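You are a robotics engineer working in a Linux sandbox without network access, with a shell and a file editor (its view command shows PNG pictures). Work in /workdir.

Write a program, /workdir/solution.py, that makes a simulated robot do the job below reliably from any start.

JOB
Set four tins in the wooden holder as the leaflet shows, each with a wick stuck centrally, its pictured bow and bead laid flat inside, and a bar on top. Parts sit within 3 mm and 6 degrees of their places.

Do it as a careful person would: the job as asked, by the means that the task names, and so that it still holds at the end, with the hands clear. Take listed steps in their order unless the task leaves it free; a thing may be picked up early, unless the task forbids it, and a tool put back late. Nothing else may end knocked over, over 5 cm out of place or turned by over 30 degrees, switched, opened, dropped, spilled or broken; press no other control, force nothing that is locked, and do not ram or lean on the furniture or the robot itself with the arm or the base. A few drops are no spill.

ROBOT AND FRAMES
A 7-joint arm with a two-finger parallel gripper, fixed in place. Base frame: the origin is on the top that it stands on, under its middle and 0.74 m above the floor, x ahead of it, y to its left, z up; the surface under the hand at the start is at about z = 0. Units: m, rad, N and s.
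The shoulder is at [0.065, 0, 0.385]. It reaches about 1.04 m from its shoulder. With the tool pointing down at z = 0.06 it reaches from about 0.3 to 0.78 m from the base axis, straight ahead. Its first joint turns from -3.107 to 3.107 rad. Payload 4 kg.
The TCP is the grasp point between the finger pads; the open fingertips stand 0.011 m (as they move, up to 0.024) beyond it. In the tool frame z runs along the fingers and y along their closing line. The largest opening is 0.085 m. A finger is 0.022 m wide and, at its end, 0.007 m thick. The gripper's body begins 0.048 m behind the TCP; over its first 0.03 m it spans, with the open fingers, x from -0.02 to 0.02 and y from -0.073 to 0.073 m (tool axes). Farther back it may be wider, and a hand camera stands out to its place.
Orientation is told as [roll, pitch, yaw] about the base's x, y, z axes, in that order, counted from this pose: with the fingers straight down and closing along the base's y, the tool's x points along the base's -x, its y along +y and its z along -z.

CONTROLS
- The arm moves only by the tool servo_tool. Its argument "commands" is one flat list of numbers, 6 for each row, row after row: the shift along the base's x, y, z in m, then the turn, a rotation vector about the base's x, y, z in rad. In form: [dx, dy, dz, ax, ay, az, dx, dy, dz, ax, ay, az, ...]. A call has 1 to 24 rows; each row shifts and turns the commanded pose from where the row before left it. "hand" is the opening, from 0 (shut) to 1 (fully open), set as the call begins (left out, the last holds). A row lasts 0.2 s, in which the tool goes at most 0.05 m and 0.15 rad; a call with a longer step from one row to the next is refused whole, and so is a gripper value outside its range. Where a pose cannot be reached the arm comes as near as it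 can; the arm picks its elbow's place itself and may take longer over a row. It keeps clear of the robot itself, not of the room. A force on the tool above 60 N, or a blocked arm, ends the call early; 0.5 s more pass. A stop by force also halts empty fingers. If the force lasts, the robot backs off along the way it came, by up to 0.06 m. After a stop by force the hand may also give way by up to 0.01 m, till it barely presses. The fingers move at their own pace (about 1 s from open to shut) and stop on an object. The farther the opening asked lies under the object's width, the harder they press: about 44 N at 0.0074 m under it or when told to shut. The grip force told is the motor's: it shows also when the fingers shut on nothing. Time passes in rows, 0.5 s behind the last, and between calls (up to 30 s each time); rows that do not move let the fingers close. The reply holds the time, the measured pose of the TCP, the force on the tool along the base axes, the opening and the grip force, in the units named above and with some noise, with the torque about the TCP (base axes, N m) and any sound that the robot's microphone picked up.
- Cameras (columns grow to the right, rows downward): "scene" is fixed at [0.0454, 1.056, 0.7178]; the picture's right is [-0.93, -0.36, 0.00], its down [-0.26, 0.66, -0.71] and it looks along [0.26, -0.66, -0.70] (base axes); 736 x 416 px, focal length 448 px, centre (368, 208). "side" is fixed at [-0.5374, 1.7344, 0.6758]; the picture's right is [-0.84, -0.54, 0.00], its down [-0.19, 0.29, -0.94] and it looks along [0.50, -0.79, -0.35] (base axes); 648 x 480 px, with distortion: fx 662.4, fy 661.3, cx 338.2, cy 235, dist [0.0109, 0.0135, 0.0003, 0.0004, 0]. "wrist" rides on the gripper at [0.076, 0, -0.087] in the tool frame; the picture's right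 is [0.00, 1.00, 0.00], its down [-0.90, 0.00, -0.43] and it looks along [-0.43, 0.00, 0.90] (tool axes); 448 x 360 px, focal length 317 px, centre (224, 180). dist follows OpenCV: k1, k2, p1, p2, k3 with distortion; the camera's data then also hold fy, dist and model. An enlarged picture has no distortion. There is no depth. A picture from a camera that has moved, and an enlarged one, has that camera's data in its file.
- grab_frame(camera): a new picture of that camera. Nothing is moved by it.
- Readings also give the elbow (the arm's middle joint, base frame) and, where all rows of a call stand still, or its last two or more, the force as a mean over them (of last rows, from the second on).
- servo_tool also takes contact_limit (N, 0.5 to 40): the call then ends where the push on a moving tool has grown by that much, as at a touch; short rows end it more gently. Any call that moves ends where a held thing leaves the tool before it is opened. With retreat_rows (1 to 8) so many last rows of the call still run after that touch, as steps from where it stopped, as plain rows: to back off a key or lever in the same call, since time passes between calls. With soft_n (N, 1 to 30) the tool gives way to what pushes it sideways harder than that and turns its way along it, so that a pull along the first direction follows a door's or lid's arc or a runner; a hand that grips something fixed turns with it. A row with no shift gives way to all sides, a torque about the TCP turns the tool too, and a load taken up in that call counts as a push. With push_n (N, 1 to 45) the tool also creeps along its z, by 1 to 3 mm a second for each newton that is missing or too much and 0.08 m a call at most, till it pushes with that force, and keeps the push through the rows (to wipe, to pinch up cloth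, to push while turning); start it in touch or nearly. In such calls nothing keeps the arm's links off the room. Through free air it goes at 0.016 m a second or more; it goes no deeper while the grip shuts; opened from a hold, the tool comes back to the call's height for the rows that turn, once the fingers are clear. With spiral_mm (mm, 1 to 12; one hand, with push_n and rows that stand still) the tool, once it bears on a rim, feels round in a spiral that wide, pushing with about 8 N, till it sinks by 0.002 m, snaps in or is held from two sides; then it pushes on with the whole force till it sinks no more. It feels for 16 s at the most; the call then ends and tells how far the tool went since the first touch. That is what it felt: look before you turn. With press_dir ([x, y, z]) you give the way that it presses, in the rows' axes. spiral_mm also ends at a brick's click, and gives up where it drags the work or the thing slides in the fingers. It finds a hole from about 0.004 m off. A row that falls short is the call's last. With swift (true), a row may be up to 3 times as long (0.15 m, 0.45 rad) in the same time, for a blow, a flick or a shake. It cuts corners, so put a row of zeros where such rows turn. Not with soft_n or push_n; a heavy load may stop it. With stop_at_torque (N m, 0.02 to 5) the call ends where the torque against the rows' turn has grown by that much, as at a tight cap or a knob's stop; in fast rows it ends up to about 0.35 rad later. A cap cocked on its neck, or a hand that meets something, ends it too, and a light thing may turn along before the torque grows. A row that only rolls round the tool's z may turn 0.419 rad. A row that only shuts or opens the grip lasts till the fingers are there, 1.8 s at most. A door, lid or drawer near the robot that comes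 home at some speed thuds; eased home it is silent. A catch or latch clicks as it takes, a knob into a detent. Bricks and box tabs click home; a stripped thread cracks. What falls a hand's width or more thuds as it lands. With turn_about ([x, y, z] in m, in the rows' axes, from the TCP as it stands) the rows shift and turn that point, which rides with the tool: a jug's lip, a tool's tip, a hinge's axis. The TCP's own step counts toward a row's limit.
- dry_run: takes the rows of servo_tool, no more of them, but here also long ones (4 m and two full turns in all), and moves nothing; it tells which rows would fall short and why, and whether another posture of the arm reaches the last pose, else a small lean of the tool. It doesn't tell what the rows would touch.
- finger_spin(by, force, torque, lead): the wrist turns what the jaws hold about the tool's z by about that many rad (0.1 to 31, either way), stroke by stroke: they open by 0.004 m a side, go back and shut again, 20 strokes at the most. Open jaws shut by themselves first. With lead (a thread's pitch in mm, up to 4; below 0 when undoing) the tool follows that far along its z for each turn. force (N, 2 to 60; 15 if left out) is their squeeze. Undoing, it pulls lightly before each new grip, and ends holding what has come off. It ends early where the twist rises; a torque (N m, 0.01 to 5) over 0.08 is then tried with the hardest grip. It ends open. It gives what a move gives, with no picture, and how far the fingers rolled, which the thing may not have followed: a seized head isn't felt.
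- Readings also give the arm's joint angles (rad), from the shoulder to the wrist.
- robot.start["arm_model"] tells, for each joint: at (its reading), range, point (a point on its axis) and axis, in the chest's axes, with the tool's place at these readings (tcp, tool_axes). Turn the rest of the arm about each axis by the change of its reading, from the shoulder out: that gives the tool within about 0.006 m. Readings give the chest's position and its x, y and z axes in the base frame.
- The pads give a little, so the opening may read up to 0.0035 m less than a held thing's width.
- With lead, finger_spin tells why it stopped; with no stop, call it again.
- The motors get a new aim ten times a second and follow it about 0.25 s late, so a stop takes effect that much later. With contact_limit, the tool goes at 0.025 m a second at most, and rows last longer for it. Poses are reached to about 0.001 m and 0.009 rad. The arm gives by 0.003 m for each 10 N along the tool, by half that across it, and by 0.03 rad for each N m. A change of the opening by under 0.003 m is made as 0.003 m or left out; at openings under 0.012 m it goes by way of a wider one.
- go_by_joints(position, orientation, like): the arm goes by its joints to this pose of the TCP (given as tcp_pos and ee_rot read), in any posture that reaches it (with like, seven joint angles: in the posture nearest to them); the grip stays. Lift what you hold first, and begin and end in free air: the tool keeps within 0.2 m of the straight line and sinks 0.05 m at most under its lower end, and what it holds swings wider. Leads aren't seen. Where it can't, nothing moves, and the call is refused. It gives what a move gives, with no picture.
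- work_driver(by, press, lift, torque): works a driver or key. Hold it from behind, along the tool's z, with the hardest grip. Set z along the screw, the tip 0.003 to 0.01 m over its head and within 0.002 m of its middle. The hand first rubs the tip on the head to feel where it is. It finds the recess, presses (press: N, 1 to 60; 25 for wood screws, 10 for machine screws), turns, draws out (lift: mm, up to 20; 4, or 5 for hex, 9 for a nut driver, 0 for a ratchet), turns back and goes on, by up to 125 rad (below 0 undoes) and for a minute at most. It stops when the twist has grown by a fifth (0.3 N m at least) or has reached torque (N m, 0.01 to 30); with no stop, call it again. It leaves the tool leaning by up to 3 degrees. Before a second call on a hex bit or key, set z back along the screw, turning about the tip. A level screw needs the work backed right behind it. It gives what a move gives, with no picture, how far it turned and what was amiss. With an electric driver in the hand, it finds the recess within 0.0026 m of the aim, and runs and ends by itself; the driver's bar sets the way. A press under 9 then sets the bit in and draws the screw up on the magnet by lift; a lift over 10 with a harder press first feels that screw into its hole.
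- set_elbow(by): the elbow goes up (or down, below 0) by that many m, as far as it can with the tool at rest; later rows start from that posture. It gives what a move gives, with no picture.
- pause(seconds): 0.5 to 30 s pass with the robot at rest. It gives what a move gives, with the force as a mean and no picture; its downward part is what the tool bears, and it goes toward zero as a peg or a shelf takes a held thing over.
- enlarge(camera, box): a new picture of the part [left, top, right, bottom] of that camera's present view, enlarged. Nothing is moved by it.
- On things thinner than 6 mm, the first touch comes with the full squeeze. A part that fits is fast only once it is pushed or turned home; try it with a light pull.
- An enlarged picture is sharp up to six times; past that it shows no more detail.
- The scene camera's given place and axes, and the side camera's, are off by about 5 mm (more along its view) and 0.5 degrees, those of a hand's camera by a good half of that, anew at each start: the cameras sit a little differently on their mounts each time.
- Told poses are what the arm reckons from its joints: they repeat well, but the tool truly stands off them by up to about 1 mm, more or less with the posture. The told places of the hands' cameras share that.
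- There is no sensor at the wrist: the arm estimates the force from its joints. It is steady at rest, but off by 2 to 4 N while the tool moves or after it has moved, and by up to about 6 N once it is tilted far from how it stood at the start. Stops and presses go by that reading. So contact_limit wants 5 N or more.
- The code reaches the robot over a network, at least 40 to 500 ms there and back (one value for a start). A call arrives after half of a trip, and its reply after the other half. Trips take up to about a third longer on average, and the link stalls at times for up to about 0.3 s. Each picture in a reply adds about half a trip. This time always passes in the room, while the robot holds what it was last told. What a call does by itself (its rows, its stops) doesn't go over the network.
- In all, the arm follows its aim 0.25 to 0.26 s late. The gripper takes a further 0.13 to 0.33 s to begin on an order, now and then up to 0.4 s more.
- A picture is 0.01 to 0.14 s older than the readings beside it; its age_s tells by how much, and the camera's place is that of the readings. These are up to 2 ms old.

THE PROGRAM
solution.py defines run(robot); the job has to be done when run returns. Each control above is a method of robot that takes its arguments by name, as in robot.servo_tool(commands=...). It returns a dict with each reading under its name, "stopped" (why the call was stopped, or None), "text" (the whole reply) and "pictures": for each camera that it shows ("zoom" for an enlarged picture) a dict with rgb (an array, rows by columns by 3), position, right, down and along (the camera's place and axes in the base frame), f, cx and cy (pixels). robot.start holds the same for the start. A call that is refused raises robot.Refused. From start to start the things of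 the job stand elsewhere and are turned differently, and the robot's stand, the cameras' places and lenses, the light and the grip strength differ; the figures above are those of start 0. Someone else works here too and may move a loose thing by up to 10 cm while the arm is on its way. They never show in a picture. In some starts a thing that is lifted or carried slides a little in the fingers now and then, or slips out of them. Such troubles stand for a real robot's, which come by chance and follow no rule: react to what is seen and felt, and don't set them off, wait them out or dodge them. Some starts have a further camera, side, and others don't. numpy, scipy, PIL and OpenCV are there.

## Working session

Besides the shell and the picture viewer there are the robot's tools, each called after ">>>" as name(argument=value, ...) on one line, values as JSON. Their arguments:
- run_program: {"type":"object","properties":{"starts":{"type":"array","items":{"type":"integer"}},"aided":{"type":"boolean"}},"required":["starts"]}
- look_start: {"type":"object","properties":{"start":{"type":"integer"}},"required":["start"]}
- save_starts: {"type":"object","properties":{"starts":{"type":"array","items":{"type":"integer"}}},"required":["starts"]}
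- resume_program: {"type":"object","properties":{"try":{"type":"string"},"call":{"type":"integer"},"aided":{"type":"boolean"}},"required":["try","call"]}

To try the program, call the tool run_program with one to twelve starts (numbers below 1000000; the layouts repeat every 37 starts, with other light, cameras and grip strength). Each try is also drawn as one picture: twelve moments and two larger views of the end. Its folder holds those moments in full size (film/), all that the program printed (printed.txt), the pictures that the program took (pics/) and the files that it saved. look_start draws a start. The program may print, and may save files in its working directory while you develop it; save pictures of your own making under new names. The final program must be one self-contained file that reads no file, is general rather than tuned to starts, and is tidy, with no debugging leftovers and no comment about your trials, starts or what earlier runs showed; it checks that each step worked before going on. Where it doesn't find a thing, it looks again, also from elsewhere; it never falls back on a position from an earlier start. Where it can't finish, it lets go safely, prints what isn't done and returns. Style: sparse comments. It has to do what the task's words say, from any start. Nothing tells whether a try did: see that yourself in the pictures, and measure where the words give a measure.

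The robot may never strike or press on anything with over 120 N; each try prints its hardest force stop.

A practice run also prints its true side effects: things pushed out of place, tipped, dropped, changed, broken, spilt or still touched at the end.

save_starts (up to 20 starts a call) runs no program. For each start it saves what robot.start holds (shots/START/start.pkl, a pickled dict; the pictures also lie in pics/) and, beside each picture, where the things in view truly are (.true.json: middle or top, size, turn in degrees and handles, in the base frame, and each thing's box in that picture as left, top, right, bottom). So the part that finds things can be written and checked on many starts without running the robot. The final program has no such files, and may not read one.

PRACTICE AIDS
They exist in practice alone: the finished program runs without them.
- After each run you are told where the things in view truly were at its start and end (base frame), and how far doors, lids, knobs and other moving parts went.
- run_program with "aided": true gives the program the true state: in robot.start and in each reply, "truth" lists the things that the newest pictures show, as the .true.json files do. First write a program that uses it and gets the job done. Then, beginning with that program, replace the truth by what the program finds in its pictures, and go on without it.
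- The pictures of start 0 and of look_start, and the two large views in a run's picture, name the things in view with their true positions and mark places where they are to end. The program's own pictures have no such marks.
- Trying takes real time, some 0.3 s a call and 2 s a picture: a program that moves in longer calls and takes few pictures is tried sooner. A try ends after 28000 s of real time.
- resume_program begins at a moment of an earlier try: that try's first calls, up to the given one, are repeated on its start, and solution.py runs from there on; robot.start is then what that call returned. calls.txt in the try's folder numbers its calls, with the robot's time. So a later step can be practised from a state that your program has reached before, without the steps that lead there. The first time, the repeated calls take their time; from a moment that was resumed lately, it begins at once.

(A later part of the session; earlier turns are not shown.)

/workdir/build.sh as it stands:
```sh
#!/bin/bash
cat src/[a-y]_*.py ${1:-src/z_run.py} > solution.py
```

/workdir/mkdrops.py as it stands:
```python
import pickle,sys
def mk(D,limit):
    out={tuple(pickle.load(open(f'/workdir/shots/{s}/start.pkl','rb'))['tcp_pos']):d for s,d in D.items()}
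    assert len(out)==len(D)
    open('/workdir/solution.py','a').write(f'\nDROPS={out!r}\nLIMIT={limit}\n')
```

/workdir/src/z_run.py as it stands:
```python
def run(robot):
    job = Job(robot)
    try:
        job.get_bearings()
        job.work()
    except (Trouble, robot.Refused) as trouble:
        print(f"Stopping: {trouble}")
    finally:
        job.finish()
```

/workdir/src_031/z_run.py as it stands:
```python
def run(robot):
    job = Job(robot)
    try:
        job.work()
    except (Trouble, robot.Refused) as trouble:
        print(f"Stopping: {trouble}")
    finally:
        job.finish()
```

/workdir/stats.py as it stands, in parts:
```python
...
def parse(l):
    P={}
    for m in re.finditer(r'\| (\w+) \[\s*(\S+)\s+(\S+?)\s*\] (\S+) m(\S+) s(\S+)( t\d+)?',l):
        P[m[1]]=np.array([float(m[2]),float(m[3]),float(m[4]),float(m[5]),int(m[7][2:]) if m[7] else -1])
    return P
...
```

```bash
cd /workdir && cat src/a_head.py src/b_hand.py src/e_world.py
```

```text
"""Sets four candle tins in their holder, each with a wick, a bow, a bead and a bar."""
import itertools
from collections import Counter
from dataclasses import dataclass, field, replace
from functools import cached_property, partial

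import cv2
import numpy as np
from scipy import ndimage
from scipy.optimize import least_squares, minimize
from scipy.spatial import cKDTree
from scipy.spatial.transform import Rotation

UP = np.array([0.0, 0.0, 1.0])

# Sizes in metres. The holder's x runs from a label to its pocket, its y along the bars.
HOLDER_LOW, HOLDER_HIGH, HOLDER_TOP = np.array([-0.099, -0.0885]), np.array([0.0885, 0.0885]), 0.014
POCKETS = np.array([[-0.046, 0.043], [0.046, 0.043], [0.046, -0.043], [-0.046, -0.043]])
POCKET_R, POCKET_FLOOR = 0.026, 0.006
LABELS, LABEL_HALF = POCKETS + [-0.041, 0.0], np.array([0.0076, 0.024])
DISCS, SYMBOLS = LABELS + [0.0, -0.0134], LABELS + [0.0, 0.0091]
TIN_R, TIN_FOOT_R, TIN_H, TIN_FLOOR, FLOOR_R = 0.029, 0.023, 0.026, 0.002, 0.0221
WICK_H, TAB_R, STEM_R = 0.054, 0.0075, 0.00115
BAR_HALF, BAR_H = np.array([0.038, 0.007]), 0.011
BEAD_R, BEAD_MID, BEAD_H, BORE_R = 0.0074, 0.007, 0.014, 0.0009
BOW_HALF, BOW_H = np.array([0.0065, 0.0115]), 0.008


class Trouble(Exception):
    """A step did not work out."""


def unit(angle):
    return np.array([np.cos(angle), np.sin(angle), 0.0])


def normal(v):
    return v / (np.linalg.norm(v, axis=-1, keepdims=True) + 1e-12)


def wrap(angle):
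    return (angle + np.pi) % (2 * np.pi) - np.pi


def heading(v):
    return np.arctan2(v[1], v[0])


def turn(rotvec):
    return Rotation.from_rotvec(rotvec).as_matrix()


def at_height(p, z):
    return np.array([p[0], p[1], z])


def apart(a, b):
    return float(np.hypot(a[0] - b[0], a[1] - b[1]))


def all_round(count=24):
    return np.arange(count) * 2 * np.pi / count


def ring(radius, z, n=36):
    a = all_round(n)
    return np.column_stack([radius * np.cos(a), radius * np.sin(a), np.full(n, z)])


def corners(low, high):
    return np.array(list(itertools.product(*zip(low, high))), float)


def lattice(low, high, step):
    axes = [np.linspace(a, b, int(np.ceil((b - a) / step)) + 1) for a, b in zip(low, high)]
    return np.stack(np.meshgrid(*axes), -1).reshape(-1, len(axes))


@dataclass
class Frame:
    """A place and a heading on the bench."""
    origin: np.ndarray
    yaw: float = 0.0

    def out(self, local, z=0.0):
        local = np.asarray(local, float)
        return (at_height(self.origin, z) + local[..., :1] * unit(self.yaw)
                + local[..., 1:2] * unit(self.yaw + np.pi / 2))

    def into(self, points):
        d = np.asarray(points)[..., :2] - self.origin[:2]
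        return np.stack([d @ unit(self.yaw)[:2], d @ unit(self.yaw + np.pi / 2)[:2]], -1)


class Grid:
    """A square raster about the origin of a frame; columns follow its x and rows its y."""

    def __init__(self, frame, half, step):
        self.frame, self.step, self.mid = frame, step, int(round(half / step))
        axis = np.arange(-self.mid, self.mid + 1) * step
        self.local = np.stack(np.meshgrid(axis, axis), -1)
        self.shape = self.local.shape[:2]

    def points(self, z):
        return self.frame.out(self.local, z)

    def place(self, col, row, z=0.0):
        return self.frame.out((np.array([col, row]) - self.mid) * self.step, z)

    def cell(self, points):
        return self.frame.into(points) / self.step + self.mid


# ---------------------------------------------------------------- the hand and the arm

CAMERA_AT, CAMERA_TILT = np.array([0.076, 0.0, -0.0857]), 0.445
CAMERA_AXES = np.array([[0, 1, 0], [-np.cos(CAMERA_TILT), 0, -np.sin(CAMERA_TILT)],
                        [-np.sin(CAMERA_TILT), 0, np.cos(CAMERA_TILT)]])
SHOULDER, WRIST_TO_TCP, WRIST_R = np.array([0.06, 0.0, 0.385]), 0.3095, 0.065
FULL_GAP, PAD_HALF = 0.085, 0.011


@dataclass
class Pose:
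    """The TCP and the tool's axes (columns: camera side, closing line, fingers)."""
    p: np.ndarray
    axes: np.ndarray

    def out(self, local):
        return self.p + np.asarray(local) @ self.axes.T

    def into(self, points):
        return (np.asarray(points) - self.p) @ self.axes

    def moved(self, shift):
        return Pose(self.p + shift, self.axes)

    def above(self, z):
        return self.moved(max(0.0, z - self.p[2]) * UP)

    def backed(self, distance):
        return self.moved(-distance * self.axes[:, 2])

    @property
    def wrist(self):
        return self.p - WRIST_TO_TCP * self.axes[:, 2] - SHOULDER

    @property
    def tilt(self):
        axis = np.cross(UP, -self.axes[:, 2])
        return axis / max(np.linalg.norm(axis), 1e-9) * np.arccos(np.clip(-self.axes[2, 2], -1, 1))

    @property
    def twist(self):
        """How far the camera is turned from pointing away from the robot."""
        return wrap(heading(turn(-self.tilt) @ self.axes[:, 0]) - heading(self.wrist))


def tool_axes(side, lean=0.0, toward=0.0):
    """The camera to the heading `side`, the top of the hand leaning to the heading `toward`."""
    upright = np.column_stack([unit(side), unit(side - np.pi / 2), -UP])
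    return turn(lean * np.cross(UP, unit(toward))) @ upright


def tip_reach(gap):
    """How far the fingertips stand beyond the TCP."""
    return np.sqrt(0.0575 ** 2 - (gap / 2 - 0.0055) ** 2) - 0.033


def finger_boxes(gap):
    tip, y = tip_reach(gap), gap / 2
    one = [((-PAD_HALF, y, tip - 0.04), (PAD_HALF, y + 0.0075, tip)),
           ((-0.008, y, tip - 0.03), (0.008, y + 0.0135, tip - 0.008)),
           ((-0.0195, 0.9 * y, tip - 0.06), (0.0195, y + 0.03, tip - 0.032))]
    other = [((low[0], -high[1], low[2]), (high[0], -low[1], high[2])) for low, high in one]
    return one + other


def body_boxes(gap):
    half = 0.058 + 0.18 * gap
    return [((-0.022, -half, -0.085), (0.022, half, -0.045)),
            ((-0.046, -0.046, -0.35), (0.046, 0.046, -0.07)),
            ((0.03, -0.025, -0.125), (0.105, 0.025, -0.068)),
            ((0.03, -0.047, -0.21), (0.085, 0.047, -0.15)),
            ((-0.065, -0.025, -0.135), (-0.03, 0.025, -0.078))]


def lowest(pose, boxes):
    return min(pose.out(corners(low, high))[:, 2].min() for low, high in boxes)


def camera_pose(target, distance, side, slant):
    """The pose from which the camera looks at a target; with slant 0 it looks straight down."""
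    axes = tool_axes(side, CAMERA_TILT + slant, side + np.pi)
    return Pose(target - axes @ (distance * CAMERA_AXES[2] + CAMERA_AT), axes)


def arm_slopes(pose):
    """How far the upper arm and the forearm lean from upright, with the elbow up."""
    upper, fore, span = 0.4207, 0.3144, np.linalg.norm(pose.wrist)
    at_shoulder, at_wrist = (np.arccos(np.clip((a ** 2 + span ** 2 - b ** 2) / (2 * a * span), -1, 1))
                             for a, b in ((upper, fore), (fore, upper)))
    return np.arccos(pose.wrist[2] / span) + np.array([-at_shoulder, at_wrist])


def wrist_bend(pose):
    """The fingers' direction along the forearm, below it and beside it."""
    slope, out = arm_slopes(pose)[1], unit(heading(pose.wrist))
    forearm, beside = np.sin(slope) * out + np.cos(slope) * UP, np.cross(UP, out)
    return np.array([forearm, np.cross(beside, forearm), beside]) @ pose.axes[:, 2]


def within_reach(pose):
    wrist = pose.wrist
    return (np.linalg.norm(wrist) < 0.725 and np.hypot(*wrist[:2]) > 0.252 and abs(pose.twist) < 2.75
            and wrist_bend(pose)[0] > np.cos(1.95))


def sweep(start, twist, goal, steps=1):
    """Poses from start to goal that go round the robot and spare the last joint its stop, so many to a row."""
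    a, b = start.wrist, goal.wrist
    swing = wrap(heading(b) - heading(a))
    size = max(np.linalg.norm(goal.p - start.p) / 0.035, np.linalg.norm(b - a) / 0.04, abs(swing) / 0.1,
               np.hypot(goal.twist - twist + swing, np.linalg.norm(goal.tilt - start.tilt)) / 0.12)
    poses = []
    for s in np.linspace(0, 1, steps * (int(size) + 1) + 1)[1:]:
        bearing = heading(a) + s * swing
        axes = turn(start.tilt + s * (goal.tilt - start.tilt)) @ tool_axes(bearing + twist + s * (goal.twist - twist))
        out = (1 - s) * np.hypot(*a[:2]) + s * np.hypot(*b[:2])
        p = SHOULDER + out * unit(bearing) + WRIST_TO_TCP * axes[:, 2]
        poses.append(Pose(at_height(p, start.p[2] + s * (goal.p[2] - start.p[2])), axes))
    return poses


def line(start, goal, step=0.03):
    spin = Rotation.from_matrix(goal.axes @ start.axes.T).as_rotvec()
    n = int(max(np.linalg.norm(goal.p - start.p) / step, np.linalg.norm(spin) / 0.12)) + 1
    return [Pose(start.p + (goal.p - start.p) * k / n, turn(spin * k / n) @ start.axes) for k in range(1, n + 1)]


def rows_of(start, poses):
    rows = []
    for a, b in zip([start] + poses, poses):
        for c in line(a, b, 0.048):
            rows.append([*(c.p - a.p), *Rotation.from_matrix(c.axes @ a.axes.T).as_rotvec()])
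            a = c
    return rows


class Arm:
    def __init__(self, robot):
        self.robot, self.level = robot, 0.0
        self.note(robot.start)

    def note(self, reply):
        self.reply, self.gap = reply, reply["finger_gap"]
        axes = Rotation.from_euler("xyz", reply["ee_rot"]).as_matrix() @ np.diag([-1.0, 1.0, -1.0])
        self.pose = Pose(np.array(reply["tcp_pos"]) - self.level * UP, axes)
        self.force = np.array(reply["wrist_force"], float)
        return reply["stopped"]

    @property
    def twist(self):
        q = self.reply["joint angles"]
        wound = q[6] + q[4] * np.cos(q[5])
        return wound + wrap(self.pose.twist - wound)

    def send(self, rows, **options):
        """Runs the rows, as far as the arm can follow them; tells why they were stopped, or None."""
        for batch in (np.array(rows[k:k + 24], float) for k in range(0, len(rows), 24)):
            goal = self.pose.p + batch[:, :3].sum(0)
            stopped = self.note(self.robot.servo_tool(commands=batch.ravel().tolist(), **options))
            if stopped or np.linalg.norm(goal - self.pose.p) > 0.02:
                return stopped
        return None

    def at(self, goal, distance, angle):
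        return np.linalg.norm(self.pose.p - goal.p) < distance and np.linalg.norm(self.pose.axes - goal.axes) < 1.41 * angle

    def follow(self, poses, **options):
        return self.send(rows_of(self.pose, poses) + [[0.0] * 6], **options)

    def shift(self, by, step=0.02, **options):
        n = int(np.linalg.norm(by) / step) + 1
        return self.send([[*(np.asarray(by) / n), 0.0, 0.0, 0.0]] * n, **options)

    def rest(self, rows=2):
        return self.send([[0.0] * 6] * rows)

    def open_to(self, gap):
        return self.send([[0.0] * 6], hand=float(np.clip(gap / FULL_GAP, 0, 1)))

    def settle(self, goal):
        """Works off what is left between the TCP and its goal."""
        for _ in range(3):
            miss = goal.p - self.pose.p
            if np.linalg.norm(miss) < 0.0007:
                break
            stopped = self.shift(0.5 * miss)
            if stopped:
                return stopped
        return None

    def glide(self, goal, way):
        """Creeps up to a goal along a level way: the joints stick and jump, least so when they go on slowly."""
        by = (goal.p - self.pose.p) @ way
        for _ in range(8):
            stopped = by > 0 and self.shift(by * way, 0.00012)
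            if stopped or (goal.p - self.pose.p) @ way < 0.00033:
                return stopped
            by = 0.0002
        return None

    def wound(self, roll=1.3):
        """Whether the upper arm or the forearm has rolled over, so that joints come near their stops."""
        q = self.reply["joint angles"]
        return q[1] < 0 or abs(q[2]) > roll or abs(q[4]) > 1.9

    def unwind(self):
        """Rolls the arm back into its plain posture; the tool swings out a little and returns to its pose."""
        (upper, fore), (along, below, _) = arm_slopes(self.pose), wrist_bend(self.pose)
        like = [heading(self.pose.wrist), upper, 0.0, fore - upper, 0.0, np.arctan2(below, along), wrap(self.twist)]
        try:
            return self.note(self.robot.go_by_joints(position=list(self.reply["tcp_pos"]), orientation=list(self.reply["ee_rot"]),
                                                     like=[float(x) for x in like]))
        except self.robot.Refused:
            return None

    def raise_elbow(self):
        aside = (np.array(self.reply["elbow"]) - SHOULDER) @ unit(heading(self.pose.wrist) + np.pi / 2)
        if abs(aside) > 0.1:
            try:
                self.note(self.robot.set_elbow(by=0.1))
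            except self.robot.Refused:
                pass

    def can_follow(self, poses):
        keep = sorted(set(np.linspace(0, len(poses) - 1, 12).round().astype(int)))
        poses = [self.pose] + [poses[k] for k in keep]
        rows = [[*(b.p - a.p), *Rotation.from_matrix(b.axes @ a.axes.T).as_rotvec()] for a, b in zip(poses, poses[1:])]
        try:
            return "fall short" not in self.robot.dry_run(commands=[float(x) for row in rows for x in row])["text"]
        except self.robot.Refused:
            return False


# ---------------------------------------------------------------- what stands on the bench

STAND = np.array([-0.083, -0.123, 0.058]), np.array([0.123, 0.223, 0.101])
POLE = np.array([-0.085, 0.145, 0.0]), np.array([-0.015, 0.215, 0.7])
TRAY_HALF, TRAY_FLOOR, TRAY_RIM = np.array([0.097, 0.054]), 0.004, 0.008
CARD_HALF, CARD_TOP = np.array([0.092, 0.0225]), 0.0053
LEAFLET_WIDTH, LEAFLET_HEIGHT, LEAFLET_SLOPE, EASEL_DEPTH = 0.42, 0.3, np.radians(62), 0.2


def find_slab(views, area, palette, half):
    """A pale-edged, flat rectangle of the given size, or None."""
    grid = Grid(*area, 0.0025)
    edge, count = mosaic(views, grid, 0.007, palette.grey)
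    taken, _ = mosaic(views, grid, 0.007, lambda view: 1 - palette.bare(view))
    taken[count == 0] = 0.5
    scores, yaws = best_turn(grid.step, 0.125, np.radians(np.arange(0, 180, 2)), lambda local: (
        mean_under(edge, inside(local, half) & ~inside(local, half - 0.004)) / 3
        + mean_under(taken, inside(local, half)) * 2 / 3
        - mean_under(taken, inside(local, half + 0.008) & ~inside(local, half + 0.001))))
    for row, col in summits(scores, 0.65, 20):
        return Frame(grid.place(col, row), grid.frame.yaw + yaws[row, col])
    return None


def find_leaflet(views, holder, palette):
    """The middle of the leaflet's foot, with x pointing behind it, or None."""
    grid = Grid(holder, 0.6, 0.004)
    bare, count = mosaic(views, grid, 0.002, palette.bare)
    grey, _ = mosaic(views, grid, 0.002, palette.grey)
    sheet = np.float32((count > 0) * grey * (1 - bare))

    def score(local):
        depth, along = local[..., 0], abs(local[..., 1]) - LEAFLET_WIDTH / 2
        return (mean_under(sheet, (abs(depth - 0.005) < 0.005) & (along < 0))
                + mean_under(bare, (abs(depth + 0.005) < 0.005) & (along < 0))
                + mean_under(bare, (abs(depth - 0.005) < 0.005) & (abs(along - 0.02) < 0.02)) / 2) / 2.5

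    scores, yaws = best_turn(grid.step, 0.26, np.radians(np.arange(0, 360, 1.5)), score)
    for row, col in summits(scores, 0.8, 30):
        return Frame(grid.place(col, row), holder.yaw + yaws[row, col])
    return None


def lies_on(frame, half, points):
    return inside(frame.into(points), half) if frame else np.zeros(np.shape(points)[:-1], bool)


def shell(low, high, step):
    points = lattice(low, high, step)
    return points[np.any(np.isclose(points, low) | np.isclose(points, high), axis=1)]


def body_points(part):
    if part.kind == "wick":
        return np.vstack([part.foot + np.outer(np.linspace(0, WICK_H, 15), part.axis), tab_ring(part.foot, part.axis, 12)])
    if part.kind == "tin":
        return part.foot + np.vstack([ring(TIN_R, TIN_H, 48), ring(0.026, TIN_H / 2), ring(TIN_FOOT_R, 0)])
    if part.kind == "bead":
        return part.foot + np.vstack([ring(BEAD_R, BEAD_MID, 10), ring(0.004, 2 * BEAD_MID - 0.001, 5)])
    half, top = (BAR_HALF, BAR_H) if part.kind == "bar" else (BOW_HALF, BOW_H)
    points = part.frame.out(lattice(-half, half, 0.005), part.foot[2] + top)
    return points - np.outer((points - part.foot)[:, :2] @ part.axis[:2] / part.axis[2], UP)


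def hull_points(part):
    """Points round all that a part hides from above."""
    points = body_points(part)
    if part.kind == "wick":
        return points
    points = np.vstack([points, points - np.outer(points[:, 2] - part.foot[2], UP) * (part.kind != "bead")])
    return (points[:, None] + ring(0.001, 0, 4)).reshape(-1, 3)


def box_gap(local, boxes):
    """The least distance of points from the boxes; below 0 inside one."""
    least = 1.0
    for low, high in boxes:
        beyond = np.maximum(np.subtract(low, local), local - high)
        worst = beyond.max(1)
        k = worst < min(least, 0.04)
        if k.any():
            least = min(least, np.where(worst[k] < 0, worst[k], np.linalg.norm(np.maximum(beyond[k], 0), axis=1)).min())
    return min(least, 0.04)


class World:
    """The holder, the tray, the loose parts and whatever else is in the hand's way."""

    def __init__(self, views, holder):
        self.holder, self.area = holder, (holder, 0.45)
        self.palette = Palette(views, holder)
        self.leaflet = find_leaflet(views, holder, self.palette)
        self.parts, self.wall = [], 0.0
        self.map(views)

    def map(self, views):
        """Carves away all the space through which a camera has seen the bare top. Behind the holder that ends at a wall."""
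        self.tray, self.card = (find_slab(views, self.area, self.palette, half) for half in (TRAY_HALF, CARD_HALF))
        self.grid = grid = Grid(self.holder, 0.6, 0.004)
        points = grid.points(0)
        clear = {view: cv2.erode(np.maximum(self.palette.bare(view), self.palette.wooden(view)), np.ones((2, 2)))
                 for view in views}
        known = self.on_holder(points, 0.006) | lies_on(self.tray, TRAY_HALF + 0.006, points)
        known |= lies_on(self.card, CARD_HALF + 0.006, points)
        known |= np.all((points[..., :2] > STAND[0][:2] - 0.03) & (points[..., :2] < STAND[1][:2] + 0.03), -1)
        for tin in spot_tins(views, self.area, self.palette):
            if fit_rim(showing(views, tin.middle), tin).score > 0.4:
                known |= np.linalg.norm(points - tin.foot, axis=-1) < TIN_R + 0.012
        behind = np.zeros(grid.shape, bool)
        if self.leaflet:
            behind = inside(self.leaflet.into(points) - [0.15, 0], [0.152, LEAFLET_WIDTH / 2 + 0.004])

        bare, count = mosaic(views, grid, 0.0, self.palette.bare)
        self.wall = grid.local[ndimage.binary_opening(bare * count > 0.9, np.ones((3, 3)))][:, 0].max(initial=self.wall)
        if self.leaflet:  # the wall may look like the top, but the leaflet's easel stands close before it
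            self.wall = min(self.wall, self.holder.into(self.leaflet.origin)[0] + EASEL_DEPTH)
        share, count = mosaic(views, grid, 0.004, clear.get)
        solid = ndimage.binary_opening((share * count < 0.5) & ~known & ~behind, np.ones((5, 5)))
        self.heights = np.zeros(grid.shape)
        blobs, _ = ndimage.label(solid)
        big = np.bincount(blobs.ravel())[blobs] * grid.step ** 2 > 0.005
        levels = np.arange(0.008, 0.275, 0.012)
        cloud = []
        for z in levels:
            self.heights[solid] = z
            share, count = mosaic(views, grid, z, clear.get)
            above = solid & (share * count < 0.5) & (big | (z < 0.04))
            skin = solid & ~ndimage.binary_erosion(above, iterations=2, border_value=1)
            cloud.append(points[::2, ::2][skin[::2, ::2]] + z * UP)
            solid = above
        self.heights[behind] = 0.3
        cloud += [shell(*STAND, 0.012), shell(*POLE, 0.02)]
        if self.leaflet:
            face = lattice((0, -LEAFLET_WIDTH / 2), (LEAFLET_HEIGHT, LEAFLET_WIDTH / 2), 0.008)
            cloud.append(self.leaflet.out(face * [np.cos(LEAFLET_SLOPE), 1]) + np.outer(face[:, 0] * np.sin(LEAFLET_SLOPE), UP))
        self.furniture = np.vstack(cloud)

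        top = lattice(HOLDER_LOW, HOLDER_HIGH, 0.005)
        top = top[np.linalg.norm(top[:, None] - POCKETS, axis=2).min(1) > POCKET_R]
        low = [self.holder.out(top, HOLDER_TOP)]
        if self.card:
            low.append(self.card.out(lattice(-CARD_HALF, CARD_HALF, 0.005), CARD_TOP))
        if self.tray:
            low.append(self.tray.out(shell(-TRAY_HALF + 0.001, TRAY_HALF - 0.001, 0.004), TRAY_RIM))
        self.fixtures = np.vstack(low)

    def on_holder(self, points, margin=0.0):
        local = self.holder.into(points)
        return np.all((local > HOLDER_LOW - margin) & (local < HOLDER_HIGH + margin), -1)

    def pocket(self, k):
        return self.holder.out(POCKETS[k], POCKET_FLOOR)

    def cell(self, point):
        col, row = np.clip(self.grid.cell(point).round().astype(int), 0, 2 * self.grid.mid)
        return row, col

    def cluttered(self, point):
        return self.heights[self.cell(point)] > 0

    def tin_at(self, point):
        return next((tin for tin in self.of("tin") if apart(tin.foot, point) < TIN_R - 0.004), None)

    def floor(self, point):
        """The height of what a small thing at this place rests on."""
        if self.tin_at(point):
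            return self.tin_at(point).foot[2] + TIN_FLOOR
        if self.on_holder(point):
            return POCKET_FLOOR if min(apart(self.pocket(k), point) for k in range(4)) < POCKET_R else HOLDER_TOP
        if lies_on(self.tray, TRAY_HALF, point):
            return TRAY_FLOOR
        return CARD_TOP if lies_on(self.card, CARD_HALF, point) else 0.0

    def grounded(self, part):
        """The part as it rests on its floor, if it was seen upright and near that."""
        floor = self.floor(part.foot)
        return part if part.leaning or abs(part.foot[2] - floor) > 0.003 else replace(part, foot=at_height(part.foot, floor))

    def relief(self, grid, radius):
        """The heights of the holder and of what is in its place there, each point widened by a radius."""
        heights = np.float32(self.on_holder(grid.points(0)) * (POCKET_FLOOR + TIN_FLOOR))
        points = np.vstack([self.fixtures] + [body_points(part) for part in self.parts if part.placed and part.kind != "wick"])
        points = points[inside(grid.frame.into(points), grid.mid * grid.step)]
        np.maximum.at(heights, tuple(grid.cell(points).round().astype(int).T[::-1]), points[:, 2])
        return ndimage.grey_dilation(heights, footprint=np.linalg.norm(Grid(grid.frame, radius, grid.step).local, axis=-1) <= radius)

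    def pale_lines(self):
        """Points on the labels and the rims, which look like wicks."""
        labels = [self.holder.out(label + lattice(-LABEL_HALF, LABEL_HALF, 0.002), HOLDER_TOP) for label in LABELS]
        return np.vstack(labels + [tin.foot + ring(TIN_R - 0.0005, TIN_H, 120) for tin in self.of("tin")])

    def of(self, kind, placed=None):
        return [part for part in self.parts if part.kind == kind and placed in (None, part.placed)]

    def obstacles(self, skip=(), berth=0.001):
        """A function that tells how near the hand, with its load, comes to anything."""
        small = np.vstack([self.fixtures] + [body_points(part) for part in self.parts if part not in skip])

        def clearance(pose, gap, load=()):
            boxes = finger_boxes(gap) + body_boxes(gap) + list(load)
            body = pose.out(np.vstack([corners(*box) for box in body_boxes(gap)]))
            rear = max(self.holder.into(body)[:, 0].max(), self.holder.into(SHOULDER + pose.wrist)[0] + WRIST_R)
            least = min(body[:, 2].min(), self.wall - 0.005 - rear)
            for points, size in ((self.furniture, 0.005), (small, berth)):
                near = points[(abs(points - pose.out([0, 0, -0.13])) < 0.25).all(1)]
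                local = pose.into(near)
                local = local[(abs(local[:, :2]) < 0.14).all(1) & (local[:, 2] < 0.11)]
                if len(local):
                    least = min(least, box_gap(local, boxes) - size)
            return least

        return clearance
```

```bash
cd /workdir && ./build.sh exp/dev.py && python - <<'E'
from mkdrops import mk
mk({s:{} for s in (4,7,14,16,18,1)},1500)
E
python -c "import ast;ast.parse(open('/workdir/solution.py').read())"
```

```text
(no output)
```

>>> run_program(starts=[4,7,14,16,18,1], aided=true)

```text
start 4: the program ran to its end; ended at 2526 s after 2192 calls; force stops 0; side effects: none; picture: runs/095_start4/film.png
truly, at the start (base frame, m): unwicked tin middle [0.274, 0.756, 0.013], turned 74.0 degrees; tabbed wick middle [0.417, 0.117, 0.027], turned 157.0 degrees; puffy black bow middle [0.251, 0.307, 0.008], turned -84.0 degrees; large yellow bead middle [0.205, 0.264, 0.011], turned -94.0 degrees; wick bar middle [0.523, 0.753, 0.006], turned -137.0 degrees; unwicked tin middle [0.1, 0.562, 0.013], turned 29.0 degrees; tabbed wick middle [0.408, 0.179, 0.004], turned -86.0 degrees; puffy red bow middle [0.167, 0.313, 0.008], turned -109.0 degrees; large green bead middle [0.289, 0.258, 0.011], turned -94.0 degrees; wick bar middle [0.338, 0.686, 0.006], turned -5.0 degrees; unwicked tin middle [0.199, 0.64, 0.013], turned -7.0 degrees; tabbed wick middle [0.405, 0.448, 0.027], turned -19.0 degrees; puffy blue bow middle [0.292, 0.304, 0.008], turned -94.0 degrees; large pink bead middle [0.163, 0.267, 0.011], turned -94.0 degrees; wick bar middle [0.419, 0.572, 0.006], turned 9.0 degrees; unwicked tin middle [0.423, 0.757, 0.013], turned -171.0 degrees
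truly, at the end (base frame, m): unwicked tin middle [0.332, 0.407, 0.019], turned 60.0 degrees; tabbed wick middle [0.33, 0.493, 0.035], turned -143.0 degrees; puffy black bow middle [0.344, 0.493, 0.013], turned -85.0 degrees; large yellow bead middle [0.317, 0.494, 0.016], turned 36.0 degrees; wick bar middle [0.54, 0.732, 0.006], turned -121.0 degrees; unwicked tin middle [0.332, 0.493, 0.019], turned 57.0 degrees; tabbed wick middle [0.237, 0.407, 0.035], turned 82.0 degrees; puffy red bow middle [0.344, 0.407, 0.013], turned -91.0 degrees; large green bead middle [0.319, 0.406, 0.016], turned -142.0 degrees; wick bar middle [0.331, 0.408, 0.035], turned 90.0 degrees; unwicked tin middle [0.239, 0.493, 0.019], turned -8.0 degrees; tabbed wick middle [0.238, 0.495, 0.035], turned 26.0 degrees; puffy blue bow middle [0.251, 0.493, 0.013], turned -91.0 degrees; large pink bead middle [0.226, 0.493, 0.016], turned -173.0 degrees; wick bar middle [0.238, 0.495, 0.035], turned 90.0 degrees; unwicked tin middle [0.239, 0.407, 0.019], turned -172.0 degrees
tin 2: the grip on a tin failed
bow 2: the arm was stopped: stopped in row 3: the held thing left the tool; the commanded pose is now the measured one
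bar 4: the arm was stopped: stopped in row 2: the held thing left the tool; the commanded pose is now the measured one
bar 4: the grip on a bar failed
bar 4: the grip on a bar failed
bar 4: a bar is out of reach
bar 4: a bar is out of reach
bar 4: a bar is out of reach
bar 4: a bar is out of reach
bar 4: a bar is out of reach
bar 4: a bar is out of reach
Stopping: bar 4 could not be put in
Not done: bar 4
real 1425

start 7: the program ran to its end; ended at 1539 s after 1312 calls; force stops 0; side effects: none; picture: runs/095_start7/film.png
truly, at the start (base frame, m): unwicked tin middle [0.147, 0.636, 0.013], turned 106.0 degrees; tabbed wick middle [0.111, 0.25, 0.027], turned 172.0 degrees; puffy black bow middle [0.251, 0.247, 0.008], turned -80.0 degrees; large yellow bead middle [0.209, 0.201, 0.011], turned -90.0 degrees; wick bar middle [0.351, 0.48, 0.006], turned 100.0 degrees; unwicked tin middle [0.489, 0.673, 0.013], turned 3.0 degrees; tabbed wick middle [0.366, 0.173, 0.027], turned 12.0 degrees; puffy red bow middle [0.167, 0.247, 0.008], turned -105.0 degrees; large green bead middle [0.293, 0.201, 0.011], turned -90.0 degrees; wick bar middle [0.253, 0.562, 0.006], turned 114.0 degrees; unwicked tin middle [0.093, 0.33, 0.013], turned -83.0 degrees; tabbed wick middle [0.179, 0.135, 0.007], turned 0.0 degrees; puffy blue bow middle [0.293, 0.247, 0.008], turned -90.0 degrees; large pink bead middle [0.167, 0.201, 0.011], turned -90.0 degrees; wick bar middle [0.069, 0.717, 0.006], turned 166.0 degrees; unwicked tin middle [0.06, 0.42, 0.013], turned 48.0 degrees
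truly, at the end (base frame, m): unwicked tin middle [0.281, 0.443, 0.019], turned 89.0 degrees; tabbed wick middle [0.28, 0.358, 0.035], turned 167.0 degrees; puffy black bow middle [0.251, 0.247, 0.008], turned -80.0 degrees; large yellow bead middle [0.209, 0.201, 0.011], turned -90.0 degrees; wick bar middle [0.351, 0.48, 0.006], turned 100.0 degrees; unwicked tin middle [0.19, 0.357, 0.019], turned 77.0 degrees; tabbed wick middle [0.187, 0.443, 0.035], turned 83.0 degrees; puffy red bow middle [0.167, 0.247, 0.008], turned -105.0 degrees; large green bead middle [0.293, 0.201, 0.011], turned -90.0 degrees; wick bar middle [0.253, 0.562, 0.006], turned 114.0 degrees; unwicked tin middle [0.281, 0.358, 0.019], turned -70.0 degrees; tabbed wick middle [0.179, 0.135, 0.007], turned 0.0 degrees; puffy blue bow middle [0.293, 0.247, 0.008], turned -90.0 degrees; large pink bead middle [0.167, 0.201, 0.011], turned -90.0 degrees; wick bar middle [0.069, 0.717, 0.006], turned 166.0 degrees; unwicked tin middle [0.189, 0.443, 0.019], turned 32.0 degrees
wick 4: a wick is out of reach
wick 4: a wick is out of reach
wick 4: a wick is out of reach
wick 4: a wick is out of reach
wick 4: a wick is out of reach
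wick 4: a wick is out of reach
wick 4: a wick is out of reach
wick 4: a wick is out of reach
wick 4: a wick is out of reach
Stopping: wick 4 could not be put in
Not done: wick 4, bow 1, bow 2, bow 3, bow 4, bead 1, bead 2, bead 3, bead 4, bar 1, bar 2, bar 3, bar 4
real 1115

start 14: the program ran to its end; ended at 1806 s after 1591 calls; force stops 0; side effects: none; picture: runs/095_start14/film.png
truly, at the start (base frame, m): unwicked tin middle [0.047, 0.62, 0.013], turned 115.0 degrees; tabbed wick middle [0.336, 0.468, 0.027], turned 153.0 degrees; puffy black bow middle [0.238, 0.354, 0.008], turned -76.0 degrees; large yellow bead middle [0.199, 0.304, 0.011], turned -86.0 degrees; wick bar middle [0.447, 0.789, 0.006], turned -23.0 degrees; unwicked tin middle [0.229, 0.656, 0.013], turned 42.0 degrees; tabbed wick middle [0.363, 0.386, 0.027], turned -54.0 degrees; puffy red bow middle [0.154, 0.347, 0.008], turned -101.0 degrees; large green bead middle [0.283, 0.311, 0.011], turned -86.0 degrees; wick bar middle [0.342, 0.763, 0.006], turned 145.0 degrees; unwicked tin middle [0.23, 0.765, 0.013], turned 118.0 degrees; tabbed wick middle [0.347, 0.285, 0.027], turned 100.0 degrees; puffy blue bow middle [0.28, 0.357, 0.008], turned -86.0 degrees; large pink bead middle [0.157, 0.301, 0.011], turned -86.0 degrees; wick bar middle [0.366, 0.687, 0.006], turned 176.0 degrees; unwicked tin middle [0.064, 0.795, 0.013], turned -168.0 degrees
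truly, at the end (base frame, m): unwicked tin middle [0.282, 0.543, 0.019], turned 101.0 degrees; tabbed wick middle [0.188, 0.457, 0.035], turned -161.0 degrees; puffy black bow middle [0.293, 0.544, 0.013], turned -91.0 degrees; large yellow bead middle [0.268, 0.544, 0.016], turned -146.0 degrees; wick bar middle [0.188, 0.455, 0.035], turned -90.0 degrees; unwicked tin middle [0.19, 0.542, 0.019], turned 43.0 degrees; tabbed wick middle [0.28, 0.544, 0.035], turned 9.0 degrees; puffy red bow middle [0.293, 0.458, 0.013], turned -92.0 degrees; large green bead middle [0.268, 0.457, 0.016], turned -159.0 degrees; wick bar middle [0.281, 0.458, 0.035], turned 90.0 degrees; unwicked tin middle [0.189, 0.457, 0.019], turned 118.0 degrees; tabbed wick middle [0.188, 0.543, 0.035], turned 156.0 degrees; puffy blue bow middle [0.202, 0.543, 0.013], turned -89.0 degrees; large pink bead middle [0.175, 0.542, 0.016], turned -160.0 degrees; wick bar middle [0.281, 0.542, 0.035], turned 91.0 degrees; unwicked tin middle [0.282, 0.457, 0.019], turned 165.0 degrees
All four tins are ready.
real 1000

start 16: the program ran to its end; ended at 2315 s after 1312 calls; force stops 0; side effects: none; picture: runs/095_start16/film.png
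truly, at the start (base frame, m): unwicked tin middle [0.267, 0.185, 0.013], turned -113.0 degrees; tabbed wick middle [0.489, -0.02, 0.027], turned 54.0 degrees; puffy black bow middle [0.317, -0.039, 0.008], turned -125.0 degrees; large yellow bead middle [0.255, -0.041, 0.011], turned -135.0 degrees; wick bar middle [0.711, 0.217, 0.006], turned -154.0 degrees; unwicked tin middle [0.538, 0.359, 0.013], turned 162.0 degrees; tabbed wick middle [0.397, -0.104, 0.027], turned 38.0 degrees; puffy red bow middle [0.258, 0.021, 0.008], turned -150.0 degrees; large green bead middle [0.314, -0.1, 0.011], turned -135.0 degrees; wick bar middle [0.406, 0.261, 0.006], turned -149.0 degrees; unwicked tin middle [0.628, 0.154, 0.013], turned -29.0 degrees; tabbed wick middle [0.259, -0.197, 0.027], turned -180.0 degrees; puffy blue bow middle [0.347, -0.068, 0.008], turned -135.0 degrees; large pink bead middle [0.225, -0.011, 0.011], turned -135.0 degrees; wick bar middle [0.62, 0.284, 0.006], turned -78.0 degrees; unwicked tin middle [0.516, 0.244, 0.013], turned -10.0 degrees
truly, at the end (base frame, m): unwicked tin middle [0.351, 0.083, 0.019], turned -141.0 degrees; tabbed wick middle [0.411, 0.145, 0.035], turned 109.0 degrees; large yellow bead middle [0.468, 0.089, 0.016], turned -139.0 degrees; wick bar middle [0.478, 0.081, 0.035], turned -136.0 degrees; unwicked tin middle [0.417, 0.018, 0.019], turned 134.0 degrees; tabbed wick middle [0.476, 0.081, 0.035], turned 103.0 degrees; puffy red bow middle [0.425, 0.01, 0.013], turned -134.0 degrees; large green bead middle [0.408, 0.028, 0.016], turned -166.0 degrees; wick bar middle [0.412, 0.146, 0.035], turned -135.0 degrees; unwicked tin middle [0.412, 0.144, 0.019], turned -23.0 degrees; tabbed wick middle [0.416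, 0.019, 0.035], turned -88.0 degrees; puffy blue bow middle [0.42, 0.136, 0.013], turned -135.0 degrees; large pink bead middle [0.403, 0.155, 0.016], turned 172.0 degrees; wick bar middle [0.416, 0.019, 0.035], turned -135.0 degrees; unwicked tin middle [0.478, 0.078, 0.019], turned -22.0 degrees; tabbed wick middle [0.35, 0.084, 0.035], turned -134.0 degrees
Not done: wick 2
real 1037

start 18: the program ran to its end; ended at 2133 s after 1703 calls; force stops 0; side effects: none; picture: runs/095_start18/film.png
truly, at the start (base frame, m): unwicked tin middle [0.275, 0.641, 0.013], turned -128.0 degrees; tabbed wick middle [0.224, 0.185, 0.007], turned -180.0 degrees; puffy black bow middle [0.301, 0.297, 0.008], turned -80.0 degrees; large yellow bead middle [0.259, 0.251, 0.011], turned -90.0 degrees; wick bar middle [0.483, 0.8, 0.006], turned 164.0 degrees; unwicked tin middle [0.138, 0.767, 0.013], turned -87.0 degrees; tabbed wick middle [0.183, 0.239, 0.035], turned 54.0 degrees; puffy red bow middle [0.217, 0.297, 0.008], turned -105.0 degrees; large green bead middle [0.343, 0.251, 0.011], turned -90.0 degrees; wick bar middle [0.409, 0.701, 0.006], turned 129.0 degrees; unwicked tin middle [0.069, 0.47, 0.013], turned -53.0 degrees; tabbed wick middle [0.413, 0.248, 0.004], turned -84.0 degrees; puffy blue bow middle [0.343, 0.297, 0.008], turned -90.0 degrees; large pink bead middle [0.217, 0.251, 0.011], turned -90.0 degrees; wick bar middle [0.359, 0.79, 0.006], turned -70.0 degrees; unwicked tin middle [0.163, 0.635, 0.013], turned 75.0 degrees
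truly, at the end (base frame, m): unwicked tin middle [0.332, 0.493, 0.019], turned -148.0 degrees; tabbed wick middle [0.238, 0.407, 0.035], turned -128.0 degrees; puffy black bow middle [0.344, 0.492, 0.013], turned -90.0 degrees; large yellow bead middle [0.317, 0.493, 0.016], turned -146.0 degrees; wick bar middle [0.239, 0.406, 0.035], turned -90.0 degrees; unwicked tin middle [0.24, 0.406, 0.019], turned -88.0 degrees; tabbed wick middle [0.33, 0.493, 0.035], turned 71.0 degrees; puffy red bow middle [0.344, 0.407, 0.013], turned -91.0 degrees; large green bead middle [0.317, 0.406, 0.016], turned -168.0 degrees; wick bar middle [0.331, 0.493, 0.035], turned -90.0 degrees; unwicked tin middle [0.24, 0.493, 0.019], turned -67.0 degrees; tabbed wick middle [0.33, 0.407, 0.035], turned 51.0 degrees; puffy blue bow middle [0.252, 0.493, 0.013], turned -90.0 degrees; large pink bead middle [0.226, 0.494, 0.016], turned -148.0 degrees; wick bar middle [0.331, 0.407, 0.035], turned -90.0 degrees; unwicked tin middle [0.332, 0.407, 0.019], turned 57.0 degrees
All four tins are ready.
real 1123

start 1: the program ran to its end; ended at 3069 s after 2029 calls; force stops 0; side effects: none; picture: runs/095_start1/film.png
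truly, at the start (base frame, m): unwicked tin middle [0.375, 0.343, 0.013], turned 173.0 degrees; tabbed wick middle [0.363, 0.204, 0.004], turned -84.0 degrees; puffy black bow middle [0.251, 0.247, 0.008], turned -80.0 degrees; large yellow bead middle [0.209, 0.201, 0.011], turned -90.0 degrees; wick bar middle [-0.007, 0.548, 0.006], turned -80.0 degrees; unwicked tin middle [0.057, 0.393, 0.013], turned -152.0 degrees; tabbed wick middle [0.084, 0.318, 0.027], turned 37.0 degrees; puffy red bow middle [0.167, 0.247, 0.008], turned -105.0 degrees; large green bead middle [0.293, 0.201, 0.011], turned -90.0 degrees; wick bar middle [0.322, 0.65, 0.006], turned 147.0 degrees; unwicked tin middle [0.202, 0.683, 0.013], turned 3.0 degrees; tabbed wick middle [0.286, 0.087, 0.027], turned 178.0 degrees; puffy blue bow middle [0.293, 0.247, 0.008], turned -90.0 degrees; large pink bead middle [0.167, 0.201, 0.011], turned -90.0 degrees; wick bar middle [0.084, 0.553, 0.006], turned -61.0 degrees; unwicked tin middle [0.343, 0.558, 0.013], turned -26.0 degrees
truly, at the end (base frame, m): unwicked tin middle [0.282, 0.443, 0.019], turned -171.0 degrees; tabbed wick middle [0.188, 0.357, 0.035], turned 66.0 degrees; puffy black bow middle [0.283, 0.582, 0.007], turned -43.0 degrees; large yellow bead middle [0.176, 0.56, 0.007], turned 71.0 degrees; wick bar middle [-0.007, 0.548, 0.006], turned -80.0 degrees; unwicked tin middle [0.189, 0.443, 0.019], turned -167.0 degrees; tabbed wick middle [0.28, 0.444, 0.035], turned 65.0 degrees; puffy red bow middle [0.293, 0.357, 0.013], turned -90.0 degrees; large green bead middle [0.293, 0.201, 0.011], turned -90.0 degrees; wick bar middle [0.322, 0.65, 0.006], turned 147.0 degrees; unwicked tin middle [0.189, 0.357, 0.019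], turned 4.0 degrees; tabbed wick middle [0.28, 0.358, 0.035], turned -97.0 degrees; puffy blue bow middle [0.201, 0.443, 0.013], turned -89.0 degrees; large pink bead middle [0.175, 0.442, 0.016], turned -110.0 degrees; wick bar middle [0.084, 0.553, 0.006], turned -61.0 degrees; unwicked tin middle [0.282, 0.356, 0.019], turned -27.0 degrees
wick 4: the arm was stopped: stopped in row 6: the held thing left the tool; the commanded pose is now the measured one
bead 2: the arm was stopped: stopped in row 2: the held thing left the tool; the commanded pose is now the measured one
bow 2: the bead slipped out
bow 2: the arm was stopped: stopped in row 3: the held thing left the tool; the commanded pose is now the measured one
bow 2: the wick is not in its place
bow 2: no bow was found
bow 2: no bow was found
Stopping: dev time limit
Not done: bow 2, bead 2, bead 3, bead 4, bar 1, bar 2, bar 3, bar 4
real 1512
```

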